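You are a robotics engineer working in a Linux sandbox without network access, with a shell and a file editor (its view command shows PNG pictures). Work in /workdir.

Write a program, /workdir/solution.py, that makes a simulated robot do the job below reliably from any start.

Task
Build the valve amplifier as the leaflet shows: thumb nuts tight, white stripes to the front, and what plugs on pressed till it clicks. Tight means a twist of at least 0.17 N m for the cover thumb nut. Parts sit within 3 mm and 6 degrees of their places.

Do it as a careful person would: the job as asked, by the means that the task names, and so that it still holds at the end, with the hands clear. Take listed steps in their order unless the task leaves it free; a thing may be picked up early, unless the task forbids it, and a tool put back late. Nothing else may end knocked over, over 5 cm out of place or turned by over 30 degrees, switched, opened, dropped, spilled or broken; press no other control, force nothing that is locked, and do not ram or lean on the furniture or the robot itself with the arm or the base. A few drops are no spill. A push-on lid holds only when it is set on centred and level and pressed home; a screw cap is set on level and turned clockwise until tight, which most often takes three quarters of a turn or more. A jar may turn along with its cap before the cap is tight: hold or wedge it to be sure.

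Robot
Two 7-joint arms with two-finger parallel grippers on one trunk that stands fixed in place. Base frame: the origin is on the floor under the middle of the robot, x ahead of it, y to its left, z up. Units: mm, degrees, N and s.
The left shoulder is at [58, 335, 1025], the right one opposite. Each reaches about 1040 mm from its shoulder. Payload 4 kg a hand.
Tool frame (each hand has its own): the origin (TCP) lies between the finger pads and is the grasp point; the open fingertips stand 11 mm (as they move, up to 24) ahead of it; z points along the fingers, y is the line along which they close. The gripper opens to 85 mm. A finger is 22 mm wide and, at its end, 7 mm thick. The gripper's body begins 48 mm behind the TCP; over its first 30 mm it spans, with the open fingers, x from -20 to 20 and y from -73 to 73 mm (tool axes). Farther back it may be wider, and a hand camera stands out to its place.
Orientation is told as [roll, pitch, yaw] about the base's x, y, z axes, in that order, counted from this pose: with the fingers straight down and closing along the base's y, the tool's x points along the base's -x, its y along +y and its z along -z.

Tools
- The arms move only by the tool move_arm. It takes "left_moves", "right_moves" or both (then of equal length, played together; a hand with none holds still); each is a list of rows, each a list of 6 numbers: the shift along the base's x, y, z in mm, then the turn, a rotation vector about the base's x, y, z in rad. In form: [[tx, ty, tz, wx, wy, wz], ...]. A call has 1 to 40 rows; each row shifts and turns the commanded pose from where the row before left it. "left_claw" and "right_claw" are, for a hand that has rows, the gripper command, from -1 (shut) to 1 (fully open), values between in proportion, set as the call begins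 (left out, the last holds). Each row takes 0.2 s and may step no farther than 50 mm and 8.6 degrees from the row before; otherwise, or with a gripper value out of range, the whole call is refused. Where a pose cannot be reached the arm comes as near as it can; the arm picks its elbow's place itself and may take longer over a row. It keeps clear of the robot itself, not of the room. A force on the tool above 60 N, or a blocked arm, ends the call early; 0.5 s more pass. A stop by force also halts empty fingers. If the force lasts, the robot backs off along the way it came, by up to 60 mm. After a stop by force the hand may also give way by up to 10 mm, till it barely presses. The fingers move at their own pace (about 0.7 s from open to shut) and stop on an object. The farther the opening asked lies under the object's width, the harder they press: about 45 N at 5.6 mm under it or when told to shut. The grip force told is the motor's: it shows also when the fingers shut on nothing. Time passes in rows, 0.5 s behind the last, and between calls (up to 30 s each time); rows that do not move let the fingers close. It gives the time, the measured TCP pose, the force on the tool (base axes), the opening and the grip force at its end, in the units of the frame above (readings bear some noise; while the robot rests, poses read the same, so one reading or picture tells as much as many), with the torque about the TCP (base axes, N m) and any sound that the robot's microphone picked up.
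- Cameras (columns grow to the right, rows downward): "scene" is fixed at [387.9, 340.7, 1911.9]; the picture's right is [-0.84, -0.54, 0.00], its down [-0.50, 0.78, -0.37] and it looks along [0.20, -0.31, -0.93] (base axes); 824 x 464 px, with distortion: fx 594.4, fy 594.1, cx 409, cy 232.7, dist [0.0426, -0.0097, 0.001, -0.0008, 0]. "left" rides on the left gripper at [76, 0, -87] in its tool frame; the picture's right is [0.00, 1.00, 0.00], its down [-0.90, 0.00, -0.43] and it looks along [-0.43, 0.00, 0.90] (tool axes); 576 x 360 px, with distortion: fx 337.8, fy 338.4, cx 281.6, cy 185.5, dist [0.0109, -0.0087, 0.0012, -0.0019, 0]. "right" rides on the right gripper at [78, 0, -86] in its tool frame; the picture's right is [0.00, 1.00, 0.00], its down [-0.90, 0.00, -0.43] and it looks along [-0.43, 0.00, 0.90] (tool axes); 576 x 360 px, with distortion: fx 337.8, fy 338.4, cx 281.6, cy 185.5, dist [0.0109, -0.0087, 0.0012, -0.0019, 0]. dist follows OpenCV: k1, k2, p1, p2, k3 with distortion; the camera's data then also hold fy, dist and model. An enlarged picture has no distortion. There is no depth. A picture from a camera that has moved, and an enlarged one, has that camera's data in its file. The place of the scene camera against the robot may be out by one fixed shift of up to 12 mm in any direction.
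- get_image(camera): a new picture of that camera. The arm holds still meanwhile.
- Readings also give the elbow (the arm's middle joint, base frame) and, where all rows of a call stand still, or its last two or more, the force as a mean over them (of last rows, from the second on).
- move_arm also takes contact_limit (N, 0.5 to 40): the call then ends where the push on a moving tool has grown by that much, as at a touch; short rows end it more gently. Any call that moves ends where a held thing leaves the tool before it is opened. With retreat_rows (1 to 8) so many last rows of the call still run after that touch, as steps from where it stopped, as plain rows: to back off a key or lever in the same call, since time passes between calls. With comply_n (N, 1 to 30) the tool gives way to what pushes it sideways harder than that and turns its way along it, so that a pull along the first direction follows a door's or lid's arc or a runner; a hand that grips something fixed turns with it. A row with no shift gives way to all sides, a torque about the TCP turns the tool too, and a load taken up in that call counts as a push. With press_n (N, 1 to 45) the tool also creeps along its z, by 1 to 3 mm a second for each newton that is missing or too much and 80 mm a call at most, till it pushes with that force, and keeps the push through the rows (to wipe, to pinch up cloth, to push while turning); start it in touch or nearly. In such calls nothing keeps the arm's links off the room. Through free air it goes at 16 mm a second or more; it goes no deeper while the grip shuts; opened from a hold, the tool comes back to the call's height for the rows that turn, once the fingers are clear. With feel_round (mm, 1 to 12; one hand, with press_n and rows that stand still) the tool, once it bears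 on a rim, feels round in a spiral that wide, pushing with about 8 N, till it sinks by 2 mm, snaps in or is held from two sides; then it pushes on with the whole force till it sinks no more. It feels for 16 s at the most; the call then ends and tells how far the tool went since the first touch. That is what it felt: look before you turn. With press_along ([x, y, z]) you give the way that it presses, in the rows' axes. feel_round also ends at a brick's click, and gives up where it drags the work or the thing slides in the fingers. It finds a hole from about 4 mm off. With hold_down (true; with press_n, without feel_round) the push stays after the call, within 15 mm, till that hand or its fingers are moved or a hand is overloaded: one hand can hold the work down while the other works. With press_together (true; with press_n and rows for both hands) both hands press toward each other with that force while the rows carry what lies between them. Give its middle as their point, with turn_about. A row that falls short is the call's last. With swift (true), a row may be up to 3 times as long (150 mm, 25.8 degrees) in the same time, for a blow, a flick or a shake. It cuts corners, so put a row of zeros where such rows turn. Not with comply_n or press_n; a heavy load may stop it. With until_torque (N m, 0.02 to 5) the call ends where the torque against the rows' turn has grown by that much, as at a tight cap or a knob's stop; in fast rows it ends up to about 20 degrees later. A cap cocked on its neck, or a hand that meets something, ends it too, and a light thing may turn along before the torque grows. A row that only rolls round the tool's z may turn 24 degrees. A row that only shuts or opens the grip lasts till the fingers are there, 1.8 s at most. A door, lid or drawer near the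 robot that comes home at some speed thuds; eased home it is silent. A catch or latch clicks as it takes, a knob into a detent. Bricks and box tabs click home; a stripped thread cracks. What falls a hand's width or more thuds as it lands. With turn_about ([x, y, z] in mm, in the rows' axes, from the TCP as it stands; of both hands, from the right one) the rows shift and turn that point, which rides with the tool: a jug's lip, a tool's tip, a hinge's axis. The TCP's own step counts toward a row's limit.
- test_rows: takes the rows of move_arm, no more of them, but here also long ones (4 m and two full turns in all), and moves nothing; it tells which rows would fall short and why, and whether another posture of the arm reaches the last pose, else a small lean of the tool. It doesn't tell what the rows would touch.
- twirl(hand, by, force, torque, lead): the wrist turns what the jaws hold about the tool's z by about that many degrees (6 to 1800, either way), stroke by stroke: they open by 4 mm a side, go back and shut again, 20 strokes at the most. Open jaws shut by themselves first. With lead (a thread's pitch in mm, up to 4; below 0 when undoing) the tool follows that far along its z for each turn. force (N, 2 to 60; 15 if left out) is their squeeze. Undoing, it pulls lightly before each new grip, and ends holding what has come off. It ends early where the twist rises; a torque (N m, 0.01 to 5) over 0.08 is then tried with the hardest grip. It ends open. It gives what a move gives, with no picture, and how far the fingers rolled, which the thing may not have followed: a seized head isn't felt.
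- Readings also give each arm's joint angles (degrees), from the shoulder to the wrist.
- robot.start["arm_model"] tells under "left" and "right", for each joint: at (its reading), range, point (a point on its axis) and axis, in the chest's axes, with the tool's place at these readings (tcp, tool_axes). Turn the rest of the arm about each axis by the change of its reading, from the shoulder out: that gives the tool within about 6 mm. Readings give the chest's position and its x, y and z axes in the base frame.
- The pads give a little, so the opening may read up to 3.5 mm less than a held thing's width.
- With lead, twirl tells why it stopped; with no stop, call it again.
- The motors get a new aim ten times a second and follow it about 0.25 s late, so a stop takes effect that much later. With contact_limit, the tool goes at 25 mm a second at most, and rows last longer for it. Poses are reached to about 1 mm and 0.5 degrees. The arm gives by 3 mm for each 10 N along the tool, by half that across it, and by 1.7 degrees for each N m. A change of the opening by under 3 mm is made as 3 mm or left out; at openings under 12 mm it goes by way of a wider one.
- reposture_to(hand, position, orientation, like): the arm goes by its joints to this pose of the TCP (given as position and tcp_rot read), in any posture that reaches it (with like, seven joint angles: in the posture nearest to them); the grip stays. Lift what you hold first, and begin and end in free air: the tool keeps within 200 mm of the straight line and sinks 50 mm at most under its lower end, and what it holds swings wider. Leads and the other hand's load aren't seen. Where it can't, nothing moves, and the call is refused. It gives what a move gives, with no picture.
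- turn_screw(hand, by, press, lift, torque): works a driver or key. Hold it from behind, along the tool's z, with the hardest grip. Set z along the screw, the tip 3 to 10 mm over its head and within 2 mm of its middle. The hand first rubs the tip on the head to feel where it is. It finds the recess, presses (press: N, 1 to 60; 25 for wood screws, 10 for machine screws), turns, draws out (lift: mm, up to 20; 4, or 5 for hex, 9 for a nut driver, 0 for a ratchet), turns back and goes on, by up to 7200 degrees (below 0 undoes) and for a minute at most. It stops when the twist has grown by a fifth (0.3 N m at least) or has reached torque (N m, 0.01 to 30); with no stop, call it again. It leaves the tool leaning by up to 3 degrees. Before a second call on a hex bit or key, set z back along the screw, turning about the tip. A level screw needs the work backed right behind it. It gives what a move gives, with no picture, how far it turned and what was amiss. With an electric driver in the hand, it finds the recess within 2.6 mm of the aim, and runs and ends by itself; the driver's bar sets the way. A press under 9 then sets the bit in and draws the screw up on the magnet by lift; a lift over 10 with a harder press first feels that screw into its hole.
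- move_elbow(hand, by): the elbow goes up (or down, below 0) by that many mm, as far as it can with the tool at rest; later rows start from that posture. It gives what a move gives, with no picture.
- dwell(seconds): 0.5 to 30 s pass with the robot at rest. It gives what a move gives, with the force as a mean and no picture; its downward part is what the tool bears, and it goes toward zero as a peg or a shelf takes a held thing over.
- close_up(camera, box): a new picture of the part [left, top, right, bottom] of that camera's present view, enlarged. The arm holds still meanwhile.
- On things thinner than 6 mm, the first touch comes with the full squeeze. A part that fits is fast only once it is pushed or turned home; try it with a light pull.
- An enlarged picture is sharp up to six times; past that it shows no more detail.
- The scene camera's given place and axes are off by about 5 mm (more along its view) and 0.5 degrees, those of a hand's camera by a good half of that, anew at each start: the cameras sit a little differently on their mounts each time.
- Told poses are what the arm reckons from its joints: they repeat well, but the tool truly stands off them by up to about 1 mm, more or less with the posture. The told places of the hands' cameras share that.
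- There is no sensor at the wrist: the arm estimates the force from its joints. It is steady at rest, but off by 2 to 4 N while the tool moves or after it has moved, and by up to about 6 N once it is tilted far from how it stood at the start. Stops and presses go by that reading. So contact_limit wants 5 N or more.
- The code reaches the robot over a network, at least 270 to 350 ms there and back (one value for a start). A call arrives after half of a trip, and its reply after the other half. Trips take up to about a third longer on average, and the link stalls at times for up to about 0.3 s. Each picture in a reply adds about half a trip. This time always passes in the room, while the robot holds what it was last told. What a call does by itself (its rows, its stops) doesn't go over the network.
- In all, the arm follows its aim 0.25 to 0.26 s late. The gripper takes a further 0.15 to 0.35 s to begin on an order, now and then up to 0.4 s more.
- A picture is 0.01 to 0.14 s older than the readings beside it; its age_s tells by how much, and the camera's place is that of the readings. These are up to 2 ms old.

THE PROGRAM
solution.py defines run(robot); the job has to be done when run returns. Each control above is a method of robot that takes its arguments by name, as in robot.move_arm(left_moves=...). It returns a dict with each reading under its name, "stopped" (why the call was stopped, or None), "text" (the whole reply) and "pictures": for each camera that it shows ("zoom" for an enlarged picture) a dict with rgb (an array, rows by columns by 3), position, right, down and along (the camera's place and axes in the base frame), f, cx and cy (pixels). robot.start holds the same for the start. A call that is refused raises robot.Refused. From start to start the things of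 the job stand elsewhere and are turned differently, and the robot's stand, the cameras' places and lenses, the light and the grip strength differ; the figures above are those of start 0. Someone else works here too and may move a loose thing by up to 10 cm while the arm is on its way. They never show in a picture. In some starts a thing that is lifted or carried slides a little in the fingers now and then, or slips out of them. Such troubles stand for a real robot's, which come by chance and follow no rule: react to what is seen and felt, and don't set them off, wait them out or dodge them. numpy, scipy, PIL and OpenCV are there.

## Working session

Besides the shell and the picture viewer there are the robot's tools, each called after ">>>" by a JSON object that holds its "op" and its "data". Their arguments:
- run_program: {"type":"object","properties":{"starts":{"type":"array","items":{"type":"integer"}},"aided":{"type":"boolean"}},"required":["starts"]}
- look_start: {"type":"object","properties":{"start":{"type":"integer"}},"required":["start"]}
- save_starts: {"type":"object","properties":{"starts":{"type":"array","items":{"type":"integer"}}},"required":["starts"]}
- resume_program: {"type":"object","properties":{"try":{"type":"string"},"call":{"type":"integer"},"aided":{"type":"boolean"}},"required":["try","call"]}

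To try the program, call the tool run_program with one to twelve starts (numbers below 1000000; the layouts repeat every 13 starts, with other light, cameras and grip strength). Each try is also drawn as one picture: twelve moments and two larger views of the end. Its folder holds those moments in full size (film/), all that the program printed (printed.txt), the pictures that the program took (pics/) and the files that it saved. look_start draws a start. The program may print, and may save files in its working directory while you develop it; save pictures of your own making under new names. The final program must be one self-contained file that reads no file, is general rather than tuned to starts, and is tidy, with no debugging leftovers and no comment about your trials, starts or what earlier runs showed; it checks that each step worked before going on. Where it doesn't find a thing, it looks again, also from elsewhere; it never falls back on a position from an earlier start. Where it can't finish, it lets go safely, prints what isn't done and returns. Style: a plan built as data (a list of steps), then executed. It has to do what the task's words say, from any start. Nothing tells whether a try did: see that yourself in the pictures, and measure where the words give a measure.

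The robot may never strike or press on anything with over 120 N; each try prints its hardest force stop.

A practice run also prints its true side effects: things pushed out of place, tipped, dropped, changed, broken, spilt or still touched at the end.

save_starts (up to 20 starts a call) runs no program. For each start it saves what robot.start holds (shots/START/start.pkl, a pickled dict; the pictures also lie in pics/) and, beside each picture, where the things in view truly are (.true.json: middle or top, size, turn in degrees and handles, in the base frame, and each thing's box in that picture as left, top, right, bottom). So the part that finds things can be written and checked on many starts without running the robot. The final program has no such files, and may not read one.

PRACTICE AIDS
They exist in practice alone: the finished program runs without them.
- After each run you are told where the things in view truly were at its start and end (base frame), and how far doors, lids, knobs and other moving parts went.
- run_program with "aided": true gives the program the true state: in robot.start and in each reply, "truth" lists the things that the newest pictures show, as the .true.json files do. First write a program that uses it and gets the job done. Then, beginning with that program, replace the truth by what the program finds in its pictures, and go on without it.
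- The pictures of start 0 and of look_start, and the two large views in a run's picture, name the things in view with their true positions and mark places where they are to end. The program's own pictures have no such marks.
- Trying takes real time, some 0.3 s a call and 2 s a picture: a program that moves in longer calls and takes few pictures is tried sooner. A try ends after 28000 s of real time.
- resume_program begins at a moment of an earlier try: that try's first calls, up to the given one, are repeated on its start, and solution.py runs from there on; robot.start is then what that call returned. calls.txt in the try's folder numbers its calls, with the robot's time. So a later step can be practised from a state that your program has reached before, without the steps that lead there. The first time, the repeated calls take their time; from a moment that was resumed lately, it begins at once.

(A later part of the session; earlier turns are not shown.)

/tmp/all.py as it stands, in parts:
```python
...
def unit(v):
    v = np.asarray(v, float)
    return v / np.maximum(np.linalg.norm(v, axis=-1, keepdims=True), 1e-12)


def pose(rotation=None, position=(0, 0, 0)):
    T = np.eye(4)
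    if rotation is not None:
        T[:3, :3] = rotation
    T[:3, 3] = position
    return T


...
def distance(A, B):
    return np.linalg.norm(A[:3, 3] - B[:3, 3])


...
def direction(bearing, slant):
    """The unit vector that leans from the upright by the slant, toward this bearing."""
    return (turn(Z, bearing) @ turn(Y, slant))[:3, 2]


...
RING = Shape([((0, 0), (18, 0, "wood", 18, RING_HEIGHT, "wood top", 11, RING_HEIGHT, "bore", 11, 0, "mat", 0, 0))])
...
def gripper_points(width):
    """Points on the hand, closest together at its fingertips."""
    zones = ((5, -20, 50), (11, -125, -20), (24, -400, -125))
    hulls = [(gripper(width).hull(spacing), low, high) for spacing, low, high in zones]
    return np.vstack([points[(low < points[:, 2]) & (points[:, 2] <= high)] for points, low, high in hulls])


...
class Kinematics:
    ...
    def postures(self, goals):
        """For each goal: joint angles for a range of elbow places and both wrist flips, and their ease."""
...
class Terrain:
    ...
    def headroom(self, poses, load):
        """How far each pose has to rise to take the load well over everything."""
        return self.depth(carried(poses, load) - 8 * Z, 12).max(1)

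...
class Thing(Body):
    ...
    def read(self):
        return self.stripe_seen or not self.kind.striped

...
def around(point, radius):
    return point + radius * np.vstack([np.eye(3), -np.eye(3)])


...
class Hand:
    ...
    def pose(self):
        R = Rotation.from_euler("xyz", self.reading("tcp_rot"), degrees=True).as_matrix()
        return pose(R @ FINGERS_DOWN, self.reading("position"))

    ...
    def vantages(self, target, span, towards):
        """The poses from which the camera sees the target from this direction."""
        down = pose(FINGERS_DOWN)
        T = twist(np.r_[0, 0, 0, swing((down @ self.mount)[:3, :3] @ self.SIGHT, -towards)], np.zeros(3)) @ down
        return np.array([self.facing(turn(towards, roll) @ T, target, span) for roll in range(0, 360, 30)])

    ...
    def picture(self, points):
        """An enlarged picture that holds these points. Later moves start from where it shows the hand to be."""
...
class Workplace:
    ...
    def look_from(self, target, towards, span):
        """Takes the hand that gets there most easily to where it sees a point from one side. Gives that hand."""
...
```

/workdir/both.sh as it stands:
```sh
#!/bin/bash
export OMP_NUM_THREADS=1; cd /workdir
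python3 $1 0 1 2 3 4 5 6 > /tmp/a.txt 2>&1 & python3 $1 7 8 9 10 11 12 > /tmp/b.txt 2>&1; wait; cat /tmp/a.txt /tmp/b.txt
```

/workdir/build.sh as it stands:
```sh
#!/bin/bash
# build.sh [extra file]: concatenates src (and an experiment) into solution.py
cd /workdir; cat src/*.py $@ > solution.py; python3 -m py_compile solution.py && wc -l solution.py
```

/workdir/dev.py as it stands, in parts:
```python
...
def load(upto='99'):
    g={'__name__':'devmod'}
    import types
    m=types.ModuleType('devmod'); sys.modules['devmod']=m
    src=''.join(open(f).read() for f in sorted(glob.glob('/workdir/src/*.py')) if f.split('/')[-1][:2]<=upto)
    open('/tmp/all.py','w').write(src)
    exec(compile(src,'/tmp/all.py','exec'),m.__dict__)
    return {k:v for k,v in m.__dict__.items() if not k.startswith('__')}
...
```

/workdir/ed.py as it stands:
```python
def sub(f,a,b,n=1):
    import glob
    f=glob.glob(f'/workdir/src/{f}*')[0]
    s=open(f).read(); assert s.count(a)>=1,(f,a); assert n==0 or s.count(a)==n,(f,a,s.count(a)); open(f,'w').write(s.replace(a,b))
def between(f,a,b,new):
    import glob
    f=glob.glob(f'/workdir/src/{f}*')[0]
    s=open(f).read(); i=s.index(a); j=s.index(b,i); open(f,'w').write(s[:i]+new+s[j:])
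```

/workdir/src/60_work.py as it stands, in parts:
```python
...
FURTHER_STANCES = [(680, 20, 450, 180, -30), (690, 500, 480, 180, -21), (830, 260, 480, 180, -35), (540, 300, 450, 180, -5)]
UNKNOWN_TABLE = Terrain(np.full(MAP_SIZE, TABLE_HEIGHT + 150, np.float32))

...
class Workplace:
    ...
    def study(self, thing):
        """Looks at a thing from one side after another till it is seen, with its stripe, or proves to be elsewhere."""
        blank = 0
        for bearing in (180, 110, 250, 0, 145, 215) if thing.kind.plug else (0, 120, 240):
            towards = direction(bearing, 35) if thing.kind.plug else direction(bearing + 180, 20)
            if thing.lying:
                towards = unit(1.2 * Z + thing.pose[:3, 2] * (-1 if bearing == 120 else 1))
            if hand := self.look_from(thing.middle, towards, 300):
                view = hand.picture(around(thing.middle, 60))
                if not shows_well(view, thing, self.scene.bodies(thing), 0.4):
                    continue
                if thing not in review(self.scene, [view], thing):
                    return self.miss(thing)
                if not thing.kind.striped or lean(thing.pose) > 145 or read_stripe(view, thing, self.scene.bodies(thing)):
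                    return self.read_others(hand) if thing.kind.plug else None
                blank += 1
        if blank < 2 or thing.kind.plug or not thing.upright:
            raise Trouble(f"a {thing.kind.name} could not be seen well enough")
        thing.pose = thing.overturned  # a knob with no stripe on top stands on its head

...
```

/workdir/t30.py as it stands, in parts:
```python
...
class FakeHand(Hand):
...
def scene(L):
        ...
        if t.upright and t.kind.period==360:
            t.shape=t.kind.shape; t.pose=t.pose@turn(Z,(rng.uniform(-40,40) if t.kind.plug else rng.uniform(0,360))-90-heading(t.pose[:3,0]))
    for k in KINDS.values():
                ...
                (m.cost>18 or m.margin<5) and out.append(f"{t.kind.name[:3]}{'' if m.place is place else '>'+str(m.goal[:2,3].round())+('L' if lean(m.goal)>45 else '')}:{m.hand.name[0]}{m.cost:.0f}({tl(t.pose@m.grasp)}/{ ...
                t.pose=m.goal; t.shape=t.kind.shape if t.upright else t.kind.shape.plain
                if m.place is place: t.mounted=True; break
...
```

```bash
cd /workdir && sed -n '/^class Scene/,$p' src/53_find.py
```

```text
class Scene:
    """What is known of the table and of all that stands on it."""

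    def __init__(self, evidence, chassis):
        self.chassis, self.things = chassis, []
        table = chassis.pose[2, 3] - PLATE_HEIGHT - MAT_THICKNESS
        self.mat, wood = find_mat(evidence, table)
        self.table = Body(Shape(boxes=[((0, -1000, -20), (1500, 1000, 0), "table", "table")]), shift(0, 0, table))
        spots = apply(inverse(self.mat.pose), np.dstack([MAP_PLACES, np.zeros(MAP_SIZE)]))
        self.off_mat = np.maximum(self.mat.shape.low - spots, spots - self.mat.shape.high)[..., :2].max(-1)
        self.ground = (table + MAT_THICKNESS * (self.off_mat < 1)).astype(np.float32)
        patches, _ = ndimage.label(opened(~wood & (self.off_mat > 0), 36))
        self.foreign = (patches > 0) & (np.bincount(patches.ravel())[patches] > (150 / CELL) ** 2)  # clutter or floor
        behind = (spots[..., 0] > self.mat.shape.high[0] + 8) & ~wood
        self.foreign = ndimage.binary_dilation(self.foreign, iterations=40, mask=self.foreign | behind)
        clutter = self.foreign & (MAP_PLACES[..., 0] > self.mat.middle[0])
        self.leeway = np.where(self.off_mat > 0, CELL * ndimage.distance_transform_edt(~clutter), np.inf)
        self.barrier = self.ground + np.minimum(2 * CELL * ndimage.distance_transform_edt(clutter), 250).astype(np.float32)
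        self.range = self.off_mat + 1000 * ndimage.binary_erosion(self.foreign, disc(12))  # how far out things lie

    def bodies(self, *but):
        return [self.chassis, self.mat, self.table, *(thing for thing in self.things if thing not in but)]

    def terrain(self, *but, extra=()):
        return Terrain(self.barrier, [self.chassis, *extra, *(thing for thing in self.things if thing not in but)])

    def move_chassis(self, T):
        """Takes the chassis to be at this pose, with all that is on it."""
        moved = T @ inverse(self.chassis.pose)
        for body in [self.chassis, *(thing for thing in self.things if thing.mounted)]:
            body.pose = moved @ body.pose

    def seated(self, seat):
        """The thing that is mounted on a seat of the chassis, or None."""
        return next((thing for thing in self.things if thing.mounted and distance(thing.pose, self.chassis.pose @ seat) < 15), None)

    def floor(self, points):
        """The height of the table, the mat or the chassis' plate under these points."""
        on_plate = np.all(np.abs(apply(inverse(self.chassis.pose), points)[..., :2]) < CHASSIS.high[:2], -1)
        return np.where(on_plate, self.chassis.pose[2, 3], self.ground[cells(points)])

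    def settled(self, thing):
        """The thing's pose if it rests on level ground, else the pose that it has; and how far to trust it."""
        axis = thing.pose[:3, 2]
        rest = Z * np.sign(axis[2]) if abs(axis[2]) > 0.7 else unit(axis * [1, 1, 0])
        T = twist(np.r_[0, 0, 0, swing(axis, rest)], thing.middle) @ thing.pose
        points = apply(T, thing.kind.shape.hull(4))
        in_ring = thing.kind.plug and thing.upright
        foot = T[2, 3] - RING_HEIGHT if in_ring else points[:, 2].min()
        contact = points[points[:, 2] < points[:, 2].min() + 3.5]
        heights = self.floor(np.vstack([contact + 4 * way for way in (X, Y, -X, -Y)]))
        rough = heights.max() > self.ground.max() + 1 or np.ptp(heights) > 1 or (foot - heights[0] > 7 and not in_ring)
        if rough or (thing.kind.shape is COVER and rest[2] == 0):
            return thing.pose, belief(4, (7, 7, 12))
        tilt = 0.4 if rest[2] else 2.5
        return shift(0, 0, heights[0] - foot) @ T, belief((4, 4, 0.5), (tilt, tilt, 12))

    def fit(self, thing, views, reach=4.5, extra=()):
        """The fit of a thing that lies within this reach of where it is thought to be."""
        (T, prior), others = self.settled(thing), [*self.bodies(thing), *extra]
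        T = slide_to_edges(views, Body(thing.shape, T), lattice((reach, reach, 0), 1.5), others)
        return fit_edges(views, Body(thing.shape, T), prior, others, (2.5, 1.5, 0.8))

    def seeds(self, evidence, within):
        """Spots at which the views see something that they don't explain."""
        places = np.dstack([MAP_PLACES, self.ground])[::2, ::2]
        places[..., 2] = self.floor(places) + 8
        votes = np.zeros(places.shape[:2], np.float32)
        for one in evidence:
            index, inside = one.locate(places.astype(np.float32))
            strange = (one.odds.max(0) - one.believed > 1.5)[index]
            votes += inside * (np.linalg.norm(places - one.eye, axis=2) < one.depth[index]) * (2.0 * strange - 0.99)
        busy = cv2.GaussianBlur((votes > 0).astype(np.float32), (0, 0), 2.2) > 0.22
        return (places - 8 * Z)[busy & (self.range[::2, ::2] < within) & (np.indices(busy.shape).sum(0) % 2 == 0)]

    def guesses(self, evidence, kind, spots):
        """Distinct poses at which a thing of this kind may be."""
        shape, rests = kind.shape.plain, np.array(kind.rests(), np.float32)
        poses = np.tile(rests, (len(spots), 1, 1, 1))
        poses[..., :3, 3] += spots[:, None]
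        gains = total_gain(evidence, shape, poses.reshape(-1, 4, 4), shape.radius / 2.2).reshape(poses.shape[:2])
        leading = (gains >= np.sort(gains)[:, -min(3, len(rests)), None]) & (gains > 0.3 * kind.least_gain)
        poses = poses[leading | ((np.abs(rests[:, 2, 2]) > 0.9) & (gains > -kind.least_gain))]
        gains = total_gain(evidence, shape, poses, min(shape.radius / 4.5, 8))
        poses, distinct = poses[np.argsort(-gains)[:np.sum(gains > 0.7 * kind.least_gain)]], []
        middles = carried(poses, shape.middle[None])[:, 0]
        while len(poses):
            distinct.append(poses[0].astype(float))
            apart = np.linalg.norm(middles - middles[0], axis=1) > 0.35 * shape.radius + 4
            other = apart | (poses[:, :3, 2] @ poses[0, :3, 2] < 0.8)
            poses, middles = poses[other], middles[other]
        return distinct + [self.chassis.pose @ seat for seat in kind.seats]

    def clashes(self, thing):
        """Whether a thing would lie well inside another."""
        points = apply(thing.pose, thing.kind.shape.skin(5)[0])
        others = [other for other in self.things if not (other.kind.name == "ring" and thing.kind.plug and thing.upright)]
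        if not any(distance(thing.pose, self.chassis.pose @ seat) < 15 for seat in thing.kind.seats):
            others.append(self.chassis)
        return any(np.mean(other.gap(points) < -3) > 0.1 for other in others
                   if np.linalg.norm(other.middle - thing.middle) < other.shape.radius + thing.shape.radius)

    def lacking(self, kind):
        return kind.count - sum(thing.kind is kind for thing in self.things)

    def ring_under(self, thing):
        """The ring in which a plug must stand, if it is not yet known."""
        foot = np.r_[thing.pose[:2, 3], self.ground[cells(thing.pose[:3, 3])]]
        known = any(other.shape is RING and np.linalg.norm(other.pose[:3, 3] - foot) < 15 for other in self.things)
        stands = thing.kind.plug and thing.upright and thing.pose[2, 3] < foot[2] + 2 * RING_HEIGHT
        return [Thing(RING, shift(foot), KINDS["ring"])] if stands and not known else []

    def search(self, evidence, within=220):
        """Adds the things that are lacking. Colours propose each, and its edges must bear it out."""
        for one in evidence:
            one.begin(self)
        views, spots = [one.view for one in evidence], self.seeds(evidence, within)
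        sought, queue, tick, merits = list(filter(self.lacking, KINDS.values())), [], itertools.count(), {}

        def offer(thing, stage, trust):
            gain = total_gain(evidence, thing.shape, [thing.pose], thing.shape.radius / 7)[0]
            if gain * max(trust, 1) > thing.kind.least_gain:
                heapq.heappush(queue, (-gain * trust, next(tick), thing, stage, trust, len(self.things)))

        for kind in sought:
            for T in self.guesses(evidence, kind, spots):
                offer(Thing(kind.shape.plain, T, kind), "guessed", 1.3)
        while queue:
            score, _, thing, stage, trust, known_then = heapq.heappop(queue)
            if self.lacking(thing.kind) < -1:
                continue
            if known_then < len(self.things):
                offer(thing, stage, trust)
            elif stage == "guessed":
                free = 0 if thing.upright and thing.kind.plug or not thing.kind.radius else 1
                thing.pose = climb(evidence, thing, thing.shape.radius / 6, [(3, 0, 8, 0), (1.5, 2 * free, 4, 6 * free)])
                offer(thing, "placed", 1.0)
            elif self.clashes(thing):
                continue
            elif stage in ("placed", "rival"):
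                fit = self.fit(thing, views)
                thing.pose = fit.pose
                among_clutter = self.leeway[cells(thing.middle)] < 40
                if fit.support > (0.7 if among_clutter else 0.5) and fit.count > 8:
                    offer(thing, "borne out", fit.support ** 2)
                    if stage == "placed" and thing.kind.plug:
                        for kind in (kind for kind in sought if kind.plug and kind is not thing.kind):
                            offer(Thing(kind.shape.plain, thing.pose, kind), "rival", 1.0)
            else:
                for new in [thing, *self.ring_under(thing)]:
                    merits[new] = -score * trust
                    self.things.append(new)
                    for one in evidence:
                        one.explain(new)
        for thing in sorted(merits, key=merits.get):
            if self.lacking(thing.kind) < 0:
                self.things.remove(thing)
```

```bash
cd /workdir && cat > t54.py <<'EOF'
from t30 import *
st=pickle.load(open('shots/1/start.pkl','rb')); H=[FakeHand(n,st) for n in ('left','right')]
for h in H: h.mount=pose(np.array([[0,1,0],[-.9,0,-.43],[-.43,0,.9]]).T/np.array([1,.99745,.99745]),(77,0,-87))
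def ok(S,target,towards,span):
    terrain=S.terrain(); best=0
    for hand in H:
        poses=hand.vantages(target,span,towards)
        poses=poses[(terrain.headroom(poses,gripper_points(60))==0)&(poses[:,2,2]<-0.4)]
        if len(poses): best=max(best,hand.arm.postures(poses)[1].max())
    return best
for L in map(int,sys.argv[1:]):
    S=scene(L)
    rings=[t for t in S.things if t.shape is RING]
    for slant,span in ((35,300),(25,300),(25,240),(30,240)):
        tab=np.array([[ok(S,r.pose[:3,3]+45*Z,direction(b,slant),span)>10 for b in range(0,360,30)] for r in rings])
        print(L,slant,span,len(rings),tab.sum(0))
    print(np.array([r.pose[:2,3] for r in rings]).round().astype(int).tolist())
EOF
OMP_NUM_THREADS=1 python3 t54.py 0 1 5 8 10
```

```text
0 35 300 9 [0 2 6 9 9 9 9 9 9 9 6 0]
0 25 300 9 [3 6 9 9 9 9 9 9 9 9 6 3]
0 25 240 9 [5 6 9 9 9 9 9 9 9 9 7 5]
0 30 240 9 [3 6 9 9 9 9 9 9 9 9 6 3]
[[735, 145], [655, 144], [574, 286], [736, 216], [735, 286], [655, 286], [574, 145], [574, 216], [654, 215]]
1 35 300 9 [0 2 6 9 9 9 9 9 9 9 6 0]
1 25 300 9 [3 5 8 9 9 9 9 9 9 9 6 3]
1 25 240 9 [6 6 9 9 9 9 9 9 9 9 8 6]
1 30 240 9 [3 6 9 9 9 9 9 9 9 9 7 4]
[[734, 195], [574, 336], [734, 335], [654, 196], [575, 195], [734, 266], [654, 266], [654, 336], [575, 265]]
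5 35 300 9 [0 2 6 9 9 9 9 9 9 9 6 0]
5 25 300 9 [3 5 8 9 9 9 9 9 9 9 6 3]
5 25 240 9 [6 6 9 9 9 9 9 9 9 9 8 6]
5 30 240 9 [3 6 9 9 9 9 9 9 9 9 7 4]
[[735, 195], [733, 335], [655, 335], [734, 265], [655, 195], [575, 195], [573, 265], [655, 266], [574, 335]]
8 35 300 9 [0 1 6 9 9 9 9 9 9 9 6 0]
8 25 300 9 [3 5 8 9 9 9 9 9 9 9 7 4]
8 25 240 9 [6 6 9 9 9 9 9 9 9 9 9 6]
8 30 240 9 [3 6 8 9 9 9 9 9 9 9 8 5]
[[733, 244], [731, 314], [572, 314], [653, 245], [572, 244], [732, 384], [651, 314], [652, 385], [572, 384]]
10 35 300 9 [0 2 6 9 9 9 9 9 9 9 6 0]
10 25 300 9 [3 5 8 9 9 9 9 9 9 9 6 3]
10 25 240 9 [6 6 9 9 9 9 9 9 9 9 8 6]
10 30 240 9 [3 6 9 9 9 9 9 9 9 9 7 4]
[[736, 334], [574, 194], [735, 195], [654, 194], [736, 264], [656, 265], [656, 335], [575, 265], [575, 334]]
```

```bash
cd /workdir && cat > t55.py <<'EOF'
exec(open('t54.py').read().split('for L in')[0])
for L in map(int,sys.argv[1:]):
    S=scene(L)
    rings=[t for t in S.things if t.shape is RING]
    for slant,span in ((22,260),(20,240),(18,240),(18,200)):
        tab=np.array([[ok(S,r.pose[:3,3]+45*Z,direction(b,slant),span)>10 for b in (0,20,35,45,-45,-35,-20)] for r in rings])
        print(L,slant,span,len(rings),tab.sum(0))
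EOF
OMP_NUM_THREADS=1 python3 t55.py 0 1 8 3 6; grep -n STEEP_ENOUGH src/*.py
```

```text
0 22 260 9 [6 6 6 9 6 6 6]
0 20 240 9 [6 6 9 9 7 6 6]
0 18 240 9 [6 8 9 9 8 7 7]
0 18 200 9 [8 9 9 9 9 8 8]
1 22 260 9 [6 6 6 9 7 6 6]
1 20 240 9 [6 6 9 9 8 7 6]
1 18 240 9 [6 9 9 9 9 8 7]
1 18 200 9 [9 9 9 9 9 9 9]
8 22 260 9 [6 6 6 8 8 6 6]
8 20 240 9 [6 6 9 9 9 8 6]
8 18 240 9 [7 9 9 9 9 9 8]
8 18 200 9 [9 9 9 9 9 9 9]
3 22 260 9 [6 6 6 8 7 6 6]
3 20 240 9 [6 6 8 9 9 8 6]
3 18 240 9 [6 9 9 9 9 9 8]
3 18 200 9 [9 9 9 9 9 9 9]
6 22 260 9 [6 6 6 9 7 6 6]
6 20 240 9 [6 6 9 9 8 7 6]
6 18 240 9 [6 9 9 9 9 8 7]
6 18 200 9 [9 9 9 9 9 9 9]
src/53_find.py:7:STEEP_ENOUGH = 0.4  # the sine of the flattest line of sight that tells where a thing lies
src/53_find.py:59:        blind = ndimage.binary_dilation(self.masked, iterations=3).ravel() | (self.rays[:, 2] > -STEEP_ENOUGH)
src/54_look.py:30:    steep = unit(view.eye - body.middle)[2] > STEEP_ENOUGH
```

```bash
cd /workdir && python3 - <<'EOF'
from ed import *
sub('60','''UNKNOWN_TABLE =''','''# From where a thing is studied: the bearing and the slant of the camera as seen from it, and their distance.
SIDE_LOOKS = [(180, 35, 300), (100, 35, 300), (260, 35, 300), (35, 19, 220), (325, 19, 220),
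              (140, 35, 300), (220, 35, 300), (70, 25, 250), (290, 25, 250)]
TOP_LOOKS = [(180, 20, 300), (290, 20, 280), (70, 20, 280)]
UNKNOWN_TABLE =''')
between('60','''        for bearing in (180, 110, 250, 0''','''                view = hand.picture(around(thing.middle, 60))''','''        for number, (bearing, slant, span) in enumerate(SIDE_LOOKS if thing.kind.plug else TOP_LOOKS):
            towards = unit(1.2 * Z + thing.pose[:3, 2] * (-1) ** number) if thing.lying else direction(bearing, slant)
            if hand := self.look_from(thing.middle, towards, span):
''')
EOF
sed -i 's/t.shape=t.kind.shape; t.pose=t.pose@turn/t.stripe_seen=True; t.pose=t.pose@turn/; s/t.pose=m.goal; t.shape=t.kind.shape if t.upright else t.kind.shape.plain/t.pose=m.goal; t.stripe_seen=t.upright/' t30.py
./build.sh; cat t18.py | head -20; cat dev.py | head -30; ./both.sh t30.py
```

```text
2482 solution.py
from t17 import *
def draw(V,things,idx=(0,1,2,4,5,7)):
    out=[]
    for v in [V[i] for i in idx]:
        im=np.clip(v.rgb,0,255).astype('u1').copy()
        for t in things:
            o=Outline(v,t,[x for x in things if x is not t],1.5)
            for p in o.at(t.pose)[1] if len(o.local)>1 else []: cv2.circle(im,tuple((p*16).astype(int)),6,(0,255,0),-1,cv2.LINE_AA,4)
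            p=v.project(t.middle)
            if t.kind.name!='ring' and v.shows(p): cv2.putText(im,t.kind.name[:3],tuple((p+[-12,-16]).astype(int)),0,.4,(0,255,255),1,cv2.LINE_AA)
        out.append(im)
    return out
NAMES={'transformer cover':'cover','rectifier valve':'rectifier','filter capacitor':'capacitor','cover thumb nut':'thumb nut','pointer knob':'knob'}
def check(found,tr):
    msg=[]
    for t in tr:
        n=NAMES.get(t['name'],t['name'])
        if n not in KINDS: continue
        c=[f for f in found if f.kind.name==n]
        d=[np.linalg.norm(f.middle-t['centre']) for f in c]
import glob,pickle,sys,time
def load(upto='99'):
    g={'__name__':'devmod'}
    import types
    m=types.ModuleType('devmod'); sys.modules['devmod']=m
    src=''.join(open(f).read() for f in sorted(glob.glob('/workdir/src/*.py')) if f.split('/')[-1][:2]<=upto)
    open('/tmp/all.py','w').write(src)
    exec(compile(src,'/tmp/all.py','exec'),m.__dict__)
    return {k:v for k,v in m.__dict__.items() if not k.startswith('__')}
def overlay(G,view,bodies,others=(),S=2,spacing=1.5,fine=True):
    import cv2,numpy as np
    im=cv2.resize(np.clip(view.rgb,0,255).astype('u1'),None,fx=S,fy=S,interpolation=cv2.INTER_CUBIC)
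    for b in bodies:
        o=G['Outline'](view,b,[x for x in others if x is not b],spacing)
        if len(o.local)<2: continue
        P,px,n=o.at(b.pose); off,w=o.measure(b.pose,1.0); g=view.grain(P)
        for p,nn,f,ww,gg in zip(px,n,off,w,g):
            ok=ww>0.3 and abs(f)<max(.45,1.5*gg)
            cv2.circle(im,tuple(((p+.5)*S*16-8).astype(int)),16,(0,255,0) if ok else (255,0,255),-1,cv2.LINE_AA,4)
    return im
def save(name,ims,cols=2):
    import cv2,numpy as np
    H=max(i.shape[0] for i in ims);W=max(i.shape[1] for i in ims)
    rows=(len(ims)+cols-1)//cols
    M=np.zeros((rows*H,cols*W,3),'u1')
    for k,i in enumerate(ims): M[k//cols*H:k//cols*H+i.shape[0],k%cols*W:k%cols*W+i.shape[1]]=i
    cv2.imwrite('/workdir/view/'+name+'.png',M[...,::-1])
def survey(L):
    import cv2
    f=glob.glob(f'/workdir/runs/01[56]_start{104+L}/survey.pkl')[0]
{'cover': 512, 'thumb nut': 313, 'fuse carrier': 613, 'capacitor': 636, 'rectifier': 664, 'power valve': 546, 'driver valve': 346, 'knob': 543} 4.824325084686279
0 23 fus>[ 690. -311.]L:r28(15/0 m9)
1 21 fus>[ 696. -261.]L:r30(15/0 m5) kno>[ 586. -368.]:r35(43/52 m3)
2 24 fus:r21(30/60 m9) CLEAR cap>[736. 196.]:l29(28/60 m3)
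3 17 fus:r20(38/52 m9) cap>[574. 385.]:r23(27/60 m9)
4 18 
5 23 fus:r19(39/60 m9) cap>[818. 203.]L:l71(16/21 m3) cap>[574. 335.]:l44(40/52 m2)
6 51 CLEAR cap>[735. 264.]:l32(32/60 m3) cap>[ 610. -260.]L:l50(15/15 m3) cap>[735. 264.]:l26(60/30 m9) pow>[ 586. -292.]L:l38(29/30 m5) pow>[575. 265.]:l21(30/60 m9)
{'cover': 512, 'thumb nut': 313, 'fuse carrier': 613, 'capacitor': 636, 'rectifier': 664, 'power valve': 546, 'driver valve': 346, 'knob': 543} 4.61760687828064
7 28 cap>[576. 334.]:l38(32/60 m5) cap>[576. 334.]:l32(28/60 m9) kno>[ 584. -370.]:r23(30/60 m9)
8 24 fus>[ 629. -214.]L:r25(0/0 m9) fus:l18(60/30 m9) cap>[572. 384.]:l37(33/60 m2) kno>[ 582. -208.]:r30(58/30 m9)
9 30 fus>[ 611. -258.]L:r44(15/0 m2) CLEAR cap>[ 614. -282.]L:l51(14/21 m2) cap>[734. 196.]:r22(30/60 m9) cap>[734. 196.]:l40(47/45 m9)
10 27 fus>[ 586. -353.]L:r28(0/0 m5) cap>[575. 334.]:l29(46/45 m5) cap>[ 586. -374.]L:r36(34/30 m5) cap>[575. 334.]:r20(30/60 m9)
11 17 fus:r21(37/60 m9) cap>[735. 193.]:l29(41/52 m9) kno:r11(0/0 m3)
12 27 fus>[ 598. -329.]L:r24(0/0 m9) cap>[574. 384.]:l37(37/52 m9) pow>[575. 315.]:l33(29/60 m9)
```

```bash
cd /workdir && echo "dict(tries=7,limit=6000)" > cfg.txt && ./build.sh
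```

```text
2482 solution.py
```

>>> {"op": "run_program", "data": {"starts": [143,144,145,146,147,148,149], "aided": true}}

```text
start 143: the program ran to its end; ended at 1184 s after 631 calls; force stops 0; side effects: none; picture: runs/021_start143/film.png
truly, at the start (base frame, mm): amplifier chassis middle [634.0, -67.0, 816.0], turned -92.0 degrees; transformer cover middle [790.0, -295.0, 785.0], turned -78.0 degrees; transformer cover middle [750.0, -380.0, 785.0], turned -120.0 degrees; rectifier valve middle [735.0, 285.0, 815.0], turned -65.0 degrees; power valve middle [575.0, 215.0, 808.0], turned -120.0 degrees; power valve middle [655.0, 285.0, 808.0], turned -80.0 degrees; power valve middle [655.0, 145.0, 808.0], turned -50.0 degrees; power valve middle [735.0, 215.0, 808.0], turned -105.0 degrees; driver valve middle [575.0, 145.0, 798.0], turned -125.0 degrees; driver valve middle [655.0, 215.0, 798.0], turned -70.0 degrees; filter capacitor middle [735.0, 145.0, 799.0], turned -60.0 degrees; filter capacitor middle [575.0, 285.0, 799.0], turned -115.0 degrees; cover thumb nut middle [690.0, -285.0, 768.0], turned -90.0 degrees; cover thumb nut middle [656.0, -351.0, 768.0], turned 156.0 degrees; fuse carrier middle [815.0, -387.0, 770.0], turned 106.0 degrees; pointer knob middle [612.0, -262.0, 770.0], turned 79.0 degrees
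truly, at the end (base frame, mm): amplifier chassis middle [634.0, -67.0, 816.0], turned -92.0 degrees; transformer cover middle [700.0, 49.0, 835.0], turned -2.0 degrees; transformer cover middle [694.0, -187.0, 835.0], turned 179.0 degrees; rectifier valve middle [622.0, -67.0, 863.0], turned -93.0 degrees; power valve middle [626.0, 55.0, 856.0], turned -92.0 degrees; power valve middle [619.0, -189.0, 856.0], turned -92.0 degrees; power valve middle [620.0, -128.0, 856.0], turned -91.0 degrees; power valve middle [624.0, -6.0, 856.0], turned -91.0 degrees; driver valve middle [564.0, 57.0, 846.0], turned -91.0 degrees; driver valve middle [557.0, -187.0, 846.0], turned -93.0 degrees; filter capacitor middle [698.0, -17.0, 847.0], turned -94.0 degrees; filter capacitor middle [695.0, -121.0, 847.0], turned -96.0 degrees; cover thumb nut middle [700.0, 49.0, 867.0], turned -132.0 degrees; cover thumb nut middle [693.0, -187.0, 867.0], turned 129.0 degrees; fuse carrier middle [696.0, -309.0, 770.0], turned -1.0 degrees; pointer knob middle [564.0, -7.0, 824.0], turned -91.0 degrees
  no fuse carrier can be gripped
  no fuse carrier can be gripped
  no fuse carrier can be gripped
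  no fuse carrier can be gripped
  no fuse carrier can be gripped
  no fuse carrier can be gripped
FAILED put on fuse carrier 1

start 144: the program ran to its end; ended at 2600 s after 1081 calls; force stops 0; side effects: va power1 on the floor; picture: runs/021_start144/film.png
truly, at the start (base frame, mm): amplifier chassis middle [700.0, -20.0, 816.0], turned -90.0 degrees; transformer cover middle [745.0, -277.0, 785.0], turned -58.0 degrees; transformer cover middle [784.0, -387.0, 785.0], turned -73.0 degrees; rectifier valve middle [735.0, 335.0, 815.0], turned -65.0 degrees; power valve middle [575.0, 265.0, 808.0], turned -120.0 degrees; power valve middle [655.0, 335.0, 808.0], turned -80.0 degrees; power valve middle [655.0, 195.0, 808.0], turned -50.0 degrees; power valve middle [735.0, 265.0, 808.0], turned -105.0 degrees; driver valve middle [575.0, 195.0, 798.0], turned -125.0 degrees; driver valve middle [655.0, 265.0, 798.0], turned -70.0 degrees; filter capacitor middle [735.0, 195.0, 799.0], turned -60.0 degrees; filter capacitor middle [575.0, 335.0, 799.0], turned -115.0 degrees; cover thumb nut middle [690.0, -235.0, 768.0], turned -90.0 degrees; cover thumb nut middle [690.0, -303.0, 768.0], turned -90.0 degrees; fuse carrier middle [813.0, -491.0, 759.0], turned 154.0 degrees; pointer knob middle [539.0, -320.0, 770.0], turned -92.0 degrees
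truly, at the end (base frame, mm): amplifier chassis middle [700.0, -20.0, 816.0], turned -90.0 degrees; transformer cover middle [763.0, 98.0, 835.0], turned -90.0 degrees; transformer cover middle [763.0, -137.0, 835.0], turned -90.0 degrees; rectifier valve middle [766.0, 308.0, 786.0], turned -144.0 degrees; power valve middle [258.0, -27.0, 15.0], turned 166.0 degrees; power valve middle [688.0, 102.0, 856.0], turned -92.0 degrees; power valve middle [688.0, 41.0, 856.0], turned -90.0 degrees; power valve middle [688.0, -81.0, 856.0], turned -92.0 degrees; driver valve middle [575.0, 195.0, 798.0], turned -125.0 degrees; driver valve middle [655.0, 265.0, 798.0], turned -70.0 degrees; filter capacitor middle [762.0, 32.0, 847.0], turned -90.0 degrees; filter capacitor middle [762.0, -72.0, 847.0], turned -90.0 degrees; cover thumb nut middle [762.0, 98.0, 867.0], turned -122.0 degrees; cover thumb nut middle [762.0, -138.0, 867.0], turned -131.0 degrees; fuse carrier middle [762.0, -20.0, 831.0], turned 164.0 degrees; pointer knob middle [539.0, -320.0, 770.0], turned -92.0 degrees
  the right hand did not get through: stopped in row 4 (right hand): the held thing left the tool; the commanded pose is now the measured one
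  the left hand fell short
  the rectifier met something on its way
  the rectifier met something on its way
  a pose is out of the left hand's reach
  a pose is out of the left hand's reach
  a pose is out of the left hand's reach
  no rectifier can be gripped
FAILED put on rectifier 1
  no power valve was found
  no power valve was found
  no power valve was found
  no power valve was found
  no power valve was found
  no power valve was found
  no power valve was found
FAILED put on power valve 4
not done: put on power valve 4, put on driver valve 1, put on driver valve 2, put on knob 1, put on knob 2, put on knob 3

start 145: the program ran to its end; ended at 1289 s after 645 calls; force stops 0; side effects: none; picture: runs/021_start145/film.png
truly, at the start (base frame, mm): amplifier chassis middle [700.0, -20.0, 816.0], turned -90.0 degrees; transformer cover middle [610.0, -269.0, 785.0], turned 116.0 degrees; transformer cover middle [790.0, -340.0, 785.0], turned -98.0 degrees; rectifier valve middle [735.0, 335.0, 815.0], turned -65.0 degrees; power valve middle [575.0, 265.0, 808.0], turned -120.0 degrees; power valve middle [655.0, 335.0, 808.0], turned -80.0 degrees; power valve middle [655.0, 195.0, 808.0], turned -50.0 degrees; power valve middle [735.0, 265.0, 808.0], turned -105.0 degrees; driver valve middle [575.0, 195.0, 798.0], turned -125.0 degrees; driver valve middle [655.0, 265.0, 798.0], turned -70.0 degrees; filter capacitor middle [712.0, 218.0, 776.0], turned -68.0 degrees; filter capacitor middle [575.0, 335.0, 799.0], turned -115.0 degrees; cover thumb nut middle [679.0, -234.0, 768.0], turned 125.0 degrees; cover thumb nut middle [686.0, -314.0, 768.0], turned 43.0 degrees; fuse carrier middle [630.0, -393.0, 770.0], turned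 43.0 degrees; pointer knob middle [543.0, -116.0, 770.0], turned 124.0 degrees
truly, at the end (base frame, mm): amplifier chassis middle [700.0, -20.0, 816.0], turned -90.0 degrees; transformer cover middle [763.0, 97.0, 835.0], turned 180.0 degrees; transformer cover middle [763.0, -137.0, 835.0], turned -90.0 degrees; rectifier valve middle [688.0, -20.0, 863.0], turned -90.0 degrees; power valve middle [688.0, -81.0, 856.0], turned -92.0 degrees; power valve middle [688.0, 41.0, 856.0], turned -90.0 degrees; power valve middle [688.0, -142.0, 856.0], turned -89.0 degrees; power valve middle [688.0, 102.0, 856.0], turned -90.0 degrees; driver valve middle [626.0, 102.0, 846.0], turned -90.0 degrees; driver valve middle [626.0, -142.0, 846.0], turned -91.0 degrees; filter capacitor middle [762.0, -72.0, 847.0], turned -90.0 degrees; filter capacitor middle [762.0, 32.0, 847.0], turned -91.0 degrees; cover thumb nut middle [762.0, 98.0, 867.0], turned 79.0 degrees; cover thumb nut middle [762.0, -138.0, 867.0], turned 8.0 degrees; fuse carrier middle [762.0, -20.0, 831.0], turned 164.0 degrees; pointer knob middle [628.0, 38.0, 824.0], turned -91.0 degrees

start 146: the program ran to its end; ended at 1226 s after 638 calls; force stops 0; side effects: none; picture: runs/021_start146/film.png
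truly, at the start (base frame, mm): amplifier chassis middle [700.0, 30.0, 816.0], turned -90.0 degrees; transformer cover middle [686.0, -393.0, 780.0], turned -7.0 degrees; transformer cover middle [771.0, -215.0, 785.0], turned -134.0 degrees; rectifier valve middle [735.0, 385.0, 815.0], turned -65.0 degrees; power valve middle [575.0, 315.0, 808.0], turned -120.0 degrees; power valve middle [655.0, 385.0, 808.0], turned -80.0 degrees; power valve middle [655.0, 245.0, 808.0], turned -50.0 degrees; power valve middle [735.0, 315.0, 808.0], turned -105.0 degrees; driver valve middle [575.0, 245.0, 798.0], turned -125.0 degrees; driver valve middle [655.0, 315.0, 798.0], turned -70.0 degrees; filter capacitor middle [735.0, 245.0, 799.0], turned -60.0 degrees; filter capacitor middle [554.0, 174.0, 776.0], turned -118.0 degrees; cover thumb nut middle [658.0, -190.0, 768.0], turned -139.0 degrees; cover thumb nut middle [690.0, -253.0, 768.0], turned -90.0 degrees; fuse carrier middle [825.0, -292.0, 770.0], turned -19.0 degrees; pointer knob middle [595.0, -184.0, 770.0], turned 179.0 degrees
truly, at the end (base frame, mm): amplifier chassis middle [700.0, 30.0, 816.0], turned -90.0 degrees; transformer cover middle [763.0, -89.0, 835.0], turned 90.0 degrees; transformer cover middle [762.0, 147.0, 835.0], turned -180.0 degrees; rectifier valve middle [688.0, 30.0, 863.0], turned -90.0 degrees; power valve middle [688.0, -31.0, 856.0], turned -90.0 degrees; power valve middle [688.0, -92.0, 856.0], turned -90.0 degrees; power valve middle [688.0, 152.0, 856.0], turned -90.0 degrees; power valve middle [688.0, 91.0, 856.0], turned -90.0 degrees; driver valve middle [626.0, -92.0, 846.0], turned -89.0 degrees; driver valve middle [626.0, 152.0, 846.0], turned -90.0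 degrees; filter capacitor middle [762.0, 82.0, 847.0], turned -88.0 degrees; filter capacitor middle [762.0, -22.0, 847.0], turned -92.0 degrees; cover thumb nut middle [762.0, 148.0, 867.0], turned -123.0 degrees; cover thumb nut middle [762.0, -88.0, 867.0], turned -121.0 degrees; fuse carrier middle [762.0, 30.0, 832.0], turned 147.0 degrees; pointer knob middle [628.0, 88.0, 824.0], turned -94.0 degrees
  a capacitor could not be seen well enough

start 147: the program ran to its end; ended at 1990 s after 887 calls; force stops 0; side effects: none; picture: runs/021_start147/film.png
truly, at the start (base frame, mm): amplifier chassis middle [700.0, -20.0, 816.0], turned -90.0 degrees; transformer cover middle [802.0, -250.0, 785.0], turned -70.0 degrees; transformer cover middle [810.0, -445.0, 780.0], turned 10.0 degrees; rectifier valve middle [735.0, 335.0, 815.0], turned -65.0 degrees; power valve middle [575.0, 265.0, 808.0], turned -120.0 degrees; power valve middle [655.0, 335.0, 808.0], turned -80.0 degrees; power valve middle [655.0, 195.0, 808.0], turned -50.0 degrees; power valve middle [735.0, 265.0, 808.0], turned -105.0 degrees; driver valve middle [575.0, 195.0, 798.0], turned -125.0 degrees; driver valve middle [655.0, 265.0, 798.0], turned -70.0 degrees; filter capacitor middle [735.0, 195.0, 799.0], turned -60.0 degrees; filter capacitor middle [575.0, 335.0, 799.0], turned -115.0 degrees; cover thumb nut middle [690.0, -235.0, 768.0], turned -90.0 degrees; cover thumb nut middle [690.0, -303.0, 768.0], turned -90.0 degrees; fuse carrier middle [784.0, -332.0, 770.0], turned -14.0 degrees; pointer knob middle [725.0, -210.0, 770.0], turned 8.0 degrees
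truly, at the end (base frame, mm): amplifier chassis middle [701.0, -20.0, 816.0], turned -90.0 degrees; transformer cover middle [764.0, 98.0, 835.0], turned -90.0 degrees; transformer cover middle [762.0, -138.0, 835.0], turned 0.0 degrees; rectifier valve middle [689.0, -20.0, 863.0], turned -90.0 degrees; power valve middle [689.0, -81.0, 856.0], turned -90.0 degrees; power valve middle [689.0, 41.0, 856.0], turned -90.0 degrees; power valve middle [689.0, 102.0, 856.0], turned -89.0 degrees; power valve middle [660.0, 157.0, 776.0], turned -90.0 degrees; driver valve middle [626.0, -142.0, 846.0], turned -89.0 degrees; driver valve middle [627.0, 102.0, 846.0], turned -91.0 degrees; filter capacitor middle [763.0, 31.0, 847.0], turned -90.0 degrees; filter capacitor middle [763.0, -73.0, 847.0], turned -91.0 degrees; cover thumb nut middle [763.0, 97.0, 867.0], turned -124.0 degrees; cover thumb nut middle [762.0, -139.0, 867.0], turned -123.0 degrees; fuse carrier middle [763.0, -21.0, 831.0], turned -134.0 degrees; pointer knob middle [629.0, 38.0, 824.0], turned -91.0 degrees
  the cover is no longer between the fingers
  reposture_to was refused: it found no way there; nothing moved
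  the power valve could not be made out
  the power valve could not be made out
  no power valve can be gripped
  no power valve can be gripped
  no power valve can be gripped
  no power valve can be gripped
  no power valve can be gripped
  no power valve can be gripped
  no power valve can be gripped
FAILED put on power valve 4

start 148: the program ran to its end; ended at 1380 s after 707 calls; force stops 0; side effects: none; picture: runs/021_start148/film.png
truly, at the start (base frame, mm): amplifier chassis middle [700.0, -20.0, 816.0], turned -90.0 degrees; transformer cover middle [790.0, -245.0, 785.0], turned -78.0 degrees; transformer cover middle [755.0, -411.0, 785.0], turned -103.0 degrees; rectifier valve middle [735.0, 335.0, 815.0], turned -65.0 degrees; power valve middle [575.0, 265.0, 808.0], turned -120.0 degrees; power valve middle [655.0, 335.0, 808.0], turned -80.0 degrees; power valve middle [655.0, 195.0, 808.0], turned -50.0 degrees; power valve middle [735.0, 265.0, 808.0], turned -105.0 degrees; driver valve middle [575.0, 195.0, 798.0], turned -125.0 degrees; driver valve middle [655.0, 265.0, 798.0], turned -70.0 degrees; filter capacitor middle [735.0, 195.0, 799.0], turned -60.0 degrees; filter capacitor middle [587.0, 304.0, 776.0], turned -62.0 degrees; cover thumb nut middle [690.0, -235.0, 768.0], turned -90.0 degrees; cover thumb nut middle [689.0, -305.0, 768.0], turned -116.0 degrees; fuse carrier middle [631.0, -404.0, 770.0], turned 78.0 degrees; pointer knob middle [540.0, -235.0, 770.0], turned -95.0 degrees
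truly, at the end (base frame, mm): amplifier chassis middle [698.0, -20.0, 816.0], turned -89.0 degrees; transformer cover middle [759.0, 99.0, 835.0], turned -89.0 degrees; transformer cover middle [761.0, -138.0, 835.0], turned -89.0 degrees; rectifier valve middle [686.0, -20.0, 863.0], turned -89.0 degrees; power valve middle [688.0, -142.0, 856.0], turned -89.0 degrees; power valve middle [685.0, 102.0, 856.0], turned -88.0 degrees; power valve middle [686.0, 41.0, 856.0], turned -91.0 degrees; power valve middle [687.0, -81.0, 856.0], turned -89.0 degrees; driver valve middle [623.0, 101.0, 846.0], turned -89.0 degrees; driver valve middle [626.0, -143.0, 846.0], turned -89.0 degrees; filter capacitor middle [760.0, 32.0, 847.0], turned -89.0 degrees; filter capacitor middle [588.0, 304.0, 776.0], turned -67.0 degrees; cover thumb nut middle [759.0, 98.0, 867.0], turned -128.0 degrees; cover thumb nut middle [762.0, -138.0, 867.0], turned -158.0 degrees; fuse carrier middle [760.0, -20.0, 831.0], turned 135.0 degrees; pointer knob middle [626.0, 37.0, 824.0], turned -89.0 degrees
  no capacitor can be gripped
  no capacitor can be gripped
  no capacitor can be gripped
  no capacitor can be gripped
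  no capacitor can be gripped
  no capacitor can be gripped
  no capacitor can be gripped
FAILED put on capacitor 2
  the chassis was not where it had been
  the knob is not between the fingers as it was

start 149: the program ran to its end; ended at 1579 s after 796 calls; force stops 0; side effects: none; picture: runs/021_start149/film.png
truly, at the start (base frame, mm): amplifier chassis middle [700.0, -20.0, 816.0], turned -90.0 degrees; transformer cover middle [790.0, -245.0, 785.0], turned -78.0 degrees; transformer cover middle [810.0, -431.0, 783.0], turned 141.0 degrees; rectifier valve middle [735.0, 335.0, 815.0], turned -65.0 degrees; power valve middle [575.0, 265.0, 808.0], turned -120.0 degrees; power valve middle [655.0, 335.0, 808.0], turned -80.0 degrees; power valve middle [655.0, 195.0, 808.0], turned -50.0 degrees; power valve middle [759.0, 289.0, 776.0], turned 99.0 degrees; driver valve middle [575.0, 195.0, 798.0], turned -125.0 degrees; driver valve middle [655.0, 265.0, 798.0], turned -70.0 degrees; filter capacitor middle [711.0, 168.0, 776.0], turned -129.0 degrees; filter capacitor middle [621.0, 334.0, 776.0], turned -16.0 degrees; cover thumb nut middle [690.0, -235.0, 768.0], turned -90.0 degrees; cover thumb nut middle [690.0, -303.0, 768.0], turned -90.0 degrees; fuse carrier middle [576.0, -301.0, 770.0], turned -26.0 degrees; pointer knob middle [538.0, -64.0, 770.0], turned -87.0 degrees
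truly, at the end (base frame, mm): amplifier chassis middle [700.0, -20.0, 816.0], turned -90.0 degrees; transformer cover middle [763.0, 97.0, 835.0], turned -89.0 degrees; transformer cover middle [764.0, -138.0, 835.0], turned 180.0 degrees; rectifier valve middle [688.0, -20.0, 863.0], turned -92.0 degrees; power valve middle [688.0, 41.0, 856.0], turned -90.0 degrees; power valve middle [688.0, 102.0, 856.0], turned -92.0 degrees; power valve middle [688.0, -81.0, 856.0], turned -90.0 degrees; power valve middle [688.0, -142.0, 856.0], turned -89.0 degrees; driver valve middle [626.0, 102.0, 846.0], turned -90.0 degrees; driver valve middle [626.0, -142.0, 846.0], turned -90.0 degrees; filter capacitor middle [762.0, 32.0, 847.0], turned -91.0 degrees; filter capacitor middle [762.0, -72.0, 847.0], turned -91.0 degrees; cover thumb nut middle [762.0, 98.0, 867.0], turned -122.0 degrees; cover thumb nut middle [762.0, -138.0, 867.0], turned -122.0 degrees; fuse carrier middle [762.0, -20.0, 831.0], turned -120.0 degrees; pointer knob middle [628.0, 38.0, 824.0], turned -91.0 degrees
  a capacitor could not be seen well enough
  a capacitor could not be seen well enough
  a capacitor could not be seen well enough
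  a capacitor could not be seen well enough
```

```bash
cd /workdir && cat lg.sh && W=220 ./lg.sh 021_start143 'plan|PRINT|== done|survey' | head -60
```

```text
#!/bin/bash
# lg.sh folder [pattern]: log without the mv lines
grep -v "    mv " runs/$1/log.txt | grep -E "${2:-.}" | cut -c1-${W:-190}
[16 v10 21s] survey [635.4 -67.5 810. ] -91.38130056185568 []
[16 v10 21s] PRINT done: find the chassis and the parts
[16 v10 21s] == done; next: put on cover 1 cpu 59 real 152
[16 v10 21s] plan cover [ 793.6 -296.2  784.3] 0 right 5.2 margin 9.0 w 56 tilts 30 30 to [700.2  49.  810. ] 0 True
[33 v15 82s] PRINT done: put on cover 1
[33 v15 82s] == done; next: put on cover 2 cpu 62 real 249
[33 v15 82s] plan cover [ 753.4 -382.   784.7] 0 right 5.2 margin 9.0 w 56 tilts 30 30 to [ 695.  -188.2  811.1] 0 True
[49 v20 108s] PRINT done: put on cover 2
[49 v20 108s] == done; next: put on thumb nut 1 cpu 62 real 319
[49 v20 108s] plan thumb nut [ 689.8 -286.3  767. ] 0 right 5.5 margin 9.0 w 25 tilts 20 20 to [699.5  48.3 859.8] 0 True
[67 v26 133s] PRINT done: put on thumb nut 1
[67 v26 133s] == done; next: tighten thumb nut 1 cpu 65 real 385
[135 v27 302s] PRINT done: tighten thumb nut 1
[135 v27 302s] == done; next: put on thumb nut 2 cpu 66 real 1053
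[135 v27 302s] plan thumb nut [ 659.1 -352.5  766.9] 0 right 3.2 margin 9.0 w 25 tilts 10 10 to [ 693.2 -186.5  859. ] 0 True
[155 v33 331s] PRINT done: put on thumb nut 2
[155 v33 331s] == done; next: tighten thumb nut 2 cpu 68 real 1117
[198 v34 459s] PRINT done: tighten thumb nut 2
[198 v34 459s] == done; next: put on fuse carrier 1 cpu 69 real 1633
[198 v34 459s] plan fuse carrier [ 810.5 -397.8  768.9] 91 right 26.9 margin 9.0 w 18 tilts 14 15 to [ 692. -311.  769.] 90 False
[200 v35 468s] plan fuse carrier [ 812.5 -388.3  769. ] 89 right 29.3 margin 9.0 w 18 tilts 15 0 to [ 692. -311.  769.] 90 False
[213 v38 490s] plan fuse carrier [ 692. -308.  769.] 90 right 15.9 margin 9.0 w 18 tilts 30 60 to [695.9 -69.  833.5] 0 True
[215 v39 492s] PRINT   no fuse carrier can be gripped
[216 v39 501s] PRINT   no fuse carrier can be gripped
[217 v39 511s] PRINT   no fuse carrier can be gripped
[218 v39 521s] PRINT   no fuse carrier can be gripped
[219 v39 531s] PRINT   no fuse carrier can be gripped
[220 v39 540s] PRINT   no fuse carrier can be gripped
[220 v39 540s] PRINT FAILED put on fuse carrier 1
[221 v39 550s] plan capacitor [735.2 145.  798.6] 0 left 2.8 margin 9.0 w 30 tilts 20 20 to [697.1 -17.  823. ] 0 True
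[229 v46 557s] plan capacitor [737.3 144.7 799.3] 1 left 3.0 margin 9.0 w 30 tilts 20 20 to [697.1 -17.  823. ] 0 True
[252 v52 599s] PRINT done: put on capacitor 1
[252 v52 599s] == done; next: put on capacitor 2 cpu 126 real 1922
[252 v52 599s] plan capacitor [574.  284.6 798.6] 0 left 2.7 margin 9.0 w 30 tilts 20 20 to [ 694.6 -120.7  822.1] 0 True
[259 v58 605s] plan capacitor [574.7 284.9 799.1] 1 left 3.9 margin 9.0 w 30 tilts 20 20 to [ 694.6 -120.7  822.1] 0 True
[283 v65 648s] PRINT done: put on capacitor 2
[283 v65 648s] == done; next: put on rectifier 1 cpu 131 real 1989
[283 v65 648s] plan rectifier [734.5 285.3 814.7] 0 left 0.7 margin 9.0 w 36 tilts 10 10 to [620.9 -66.1 821.7] 0 True
[287 v68 655s] plan rectifier [735.  285.  814.8] 0 left 0.9 margin 9.0 w 36 tilts 10 10 to [620.9 -66.1 821.7] 0 True
[310 v74 695s] PRINT done: put on rectifier 1
[310 v74 695s] == done; next: put on power valve 1 cpu 139 real 2065
[310 v74 695s] plan power valve [575.2 214.8 807.4] 0 left 0.6 margin 9.0 w 28 tilts 0 0 to [624.2  56.2 822.2] 0 True
[330 v80 727s] PRINT done: put on power valve 1
[330 v80 727s] == done; next: put on power valve 2 cpu 142 real 2115
[330 v80 727s] plan power valve [736.8 214.9 807.7] 0 left 1.0 margin 9.0 w 28 tilts 10 10 to [623.4  -5.  822.3] 0 True
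[351 v86 760s] PRINT done: put on power valve 2
[351 v86 760s] == done; next: put on power valve 3 cpu 145 real 2164
[351 v86 760s] plan power valve [653.7 143.4 807.4] 0 left 1.8 margin 9.0 w 28 tilts 20 20 to [ 620.1 -127.7  821.9] 0 True
[353 v87 763s] plan power valve [654.1 144.8 807.4] 0 left 1.9 margin 9.0 w 28 tilts 20 20 to [ 620.1 -127.7  821.9] 0 True
[375 v93 800s] PRINT done: put on power valve 3
[375 v93 800s] == done; next: put on power valve 4 cpu 149 real 2218
[375 v93 800s] plan power valve [655.4 284.8 807.5] 0 left 1.9 margin 9.0 w 28 tilts 20 20 to [ 618.1 -188.1  822.1] 0 True
[377 v94 805s] plan power valve [654.5 284.7 807.4] 0 left 1.9 margin 9.0 w 28 tilts 20 20 to [ 618.1 -188.1  822.1] 0 True
[400 v100 844s] PRINT done: put on power valve 4
[400 v100 844s] == done; next: put on driver valve 1 cpu 154 real 2299
[400 v100 844s] plan driver valve [575.6 144.5 797.4] 0 left 0.7 margin 9.0 w 26 tilts 0 0 to [561.3  57.6 821.9] 0 True
[423 v107 877s] PRINT done: put on driver valve 1
[423 v107 877s] == done; next: put on driver valve 2 cpu 156 real 2379
[423 v107 877s] plan driver valve [652.9 213.7 797.5] 0 left 1.4 margin 9.0 w 26 tilts 10 10 to [ 556.8 -186.5  822.1] 0 True
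[445 v113 912s] PRINT done: put on driver valve 2
```

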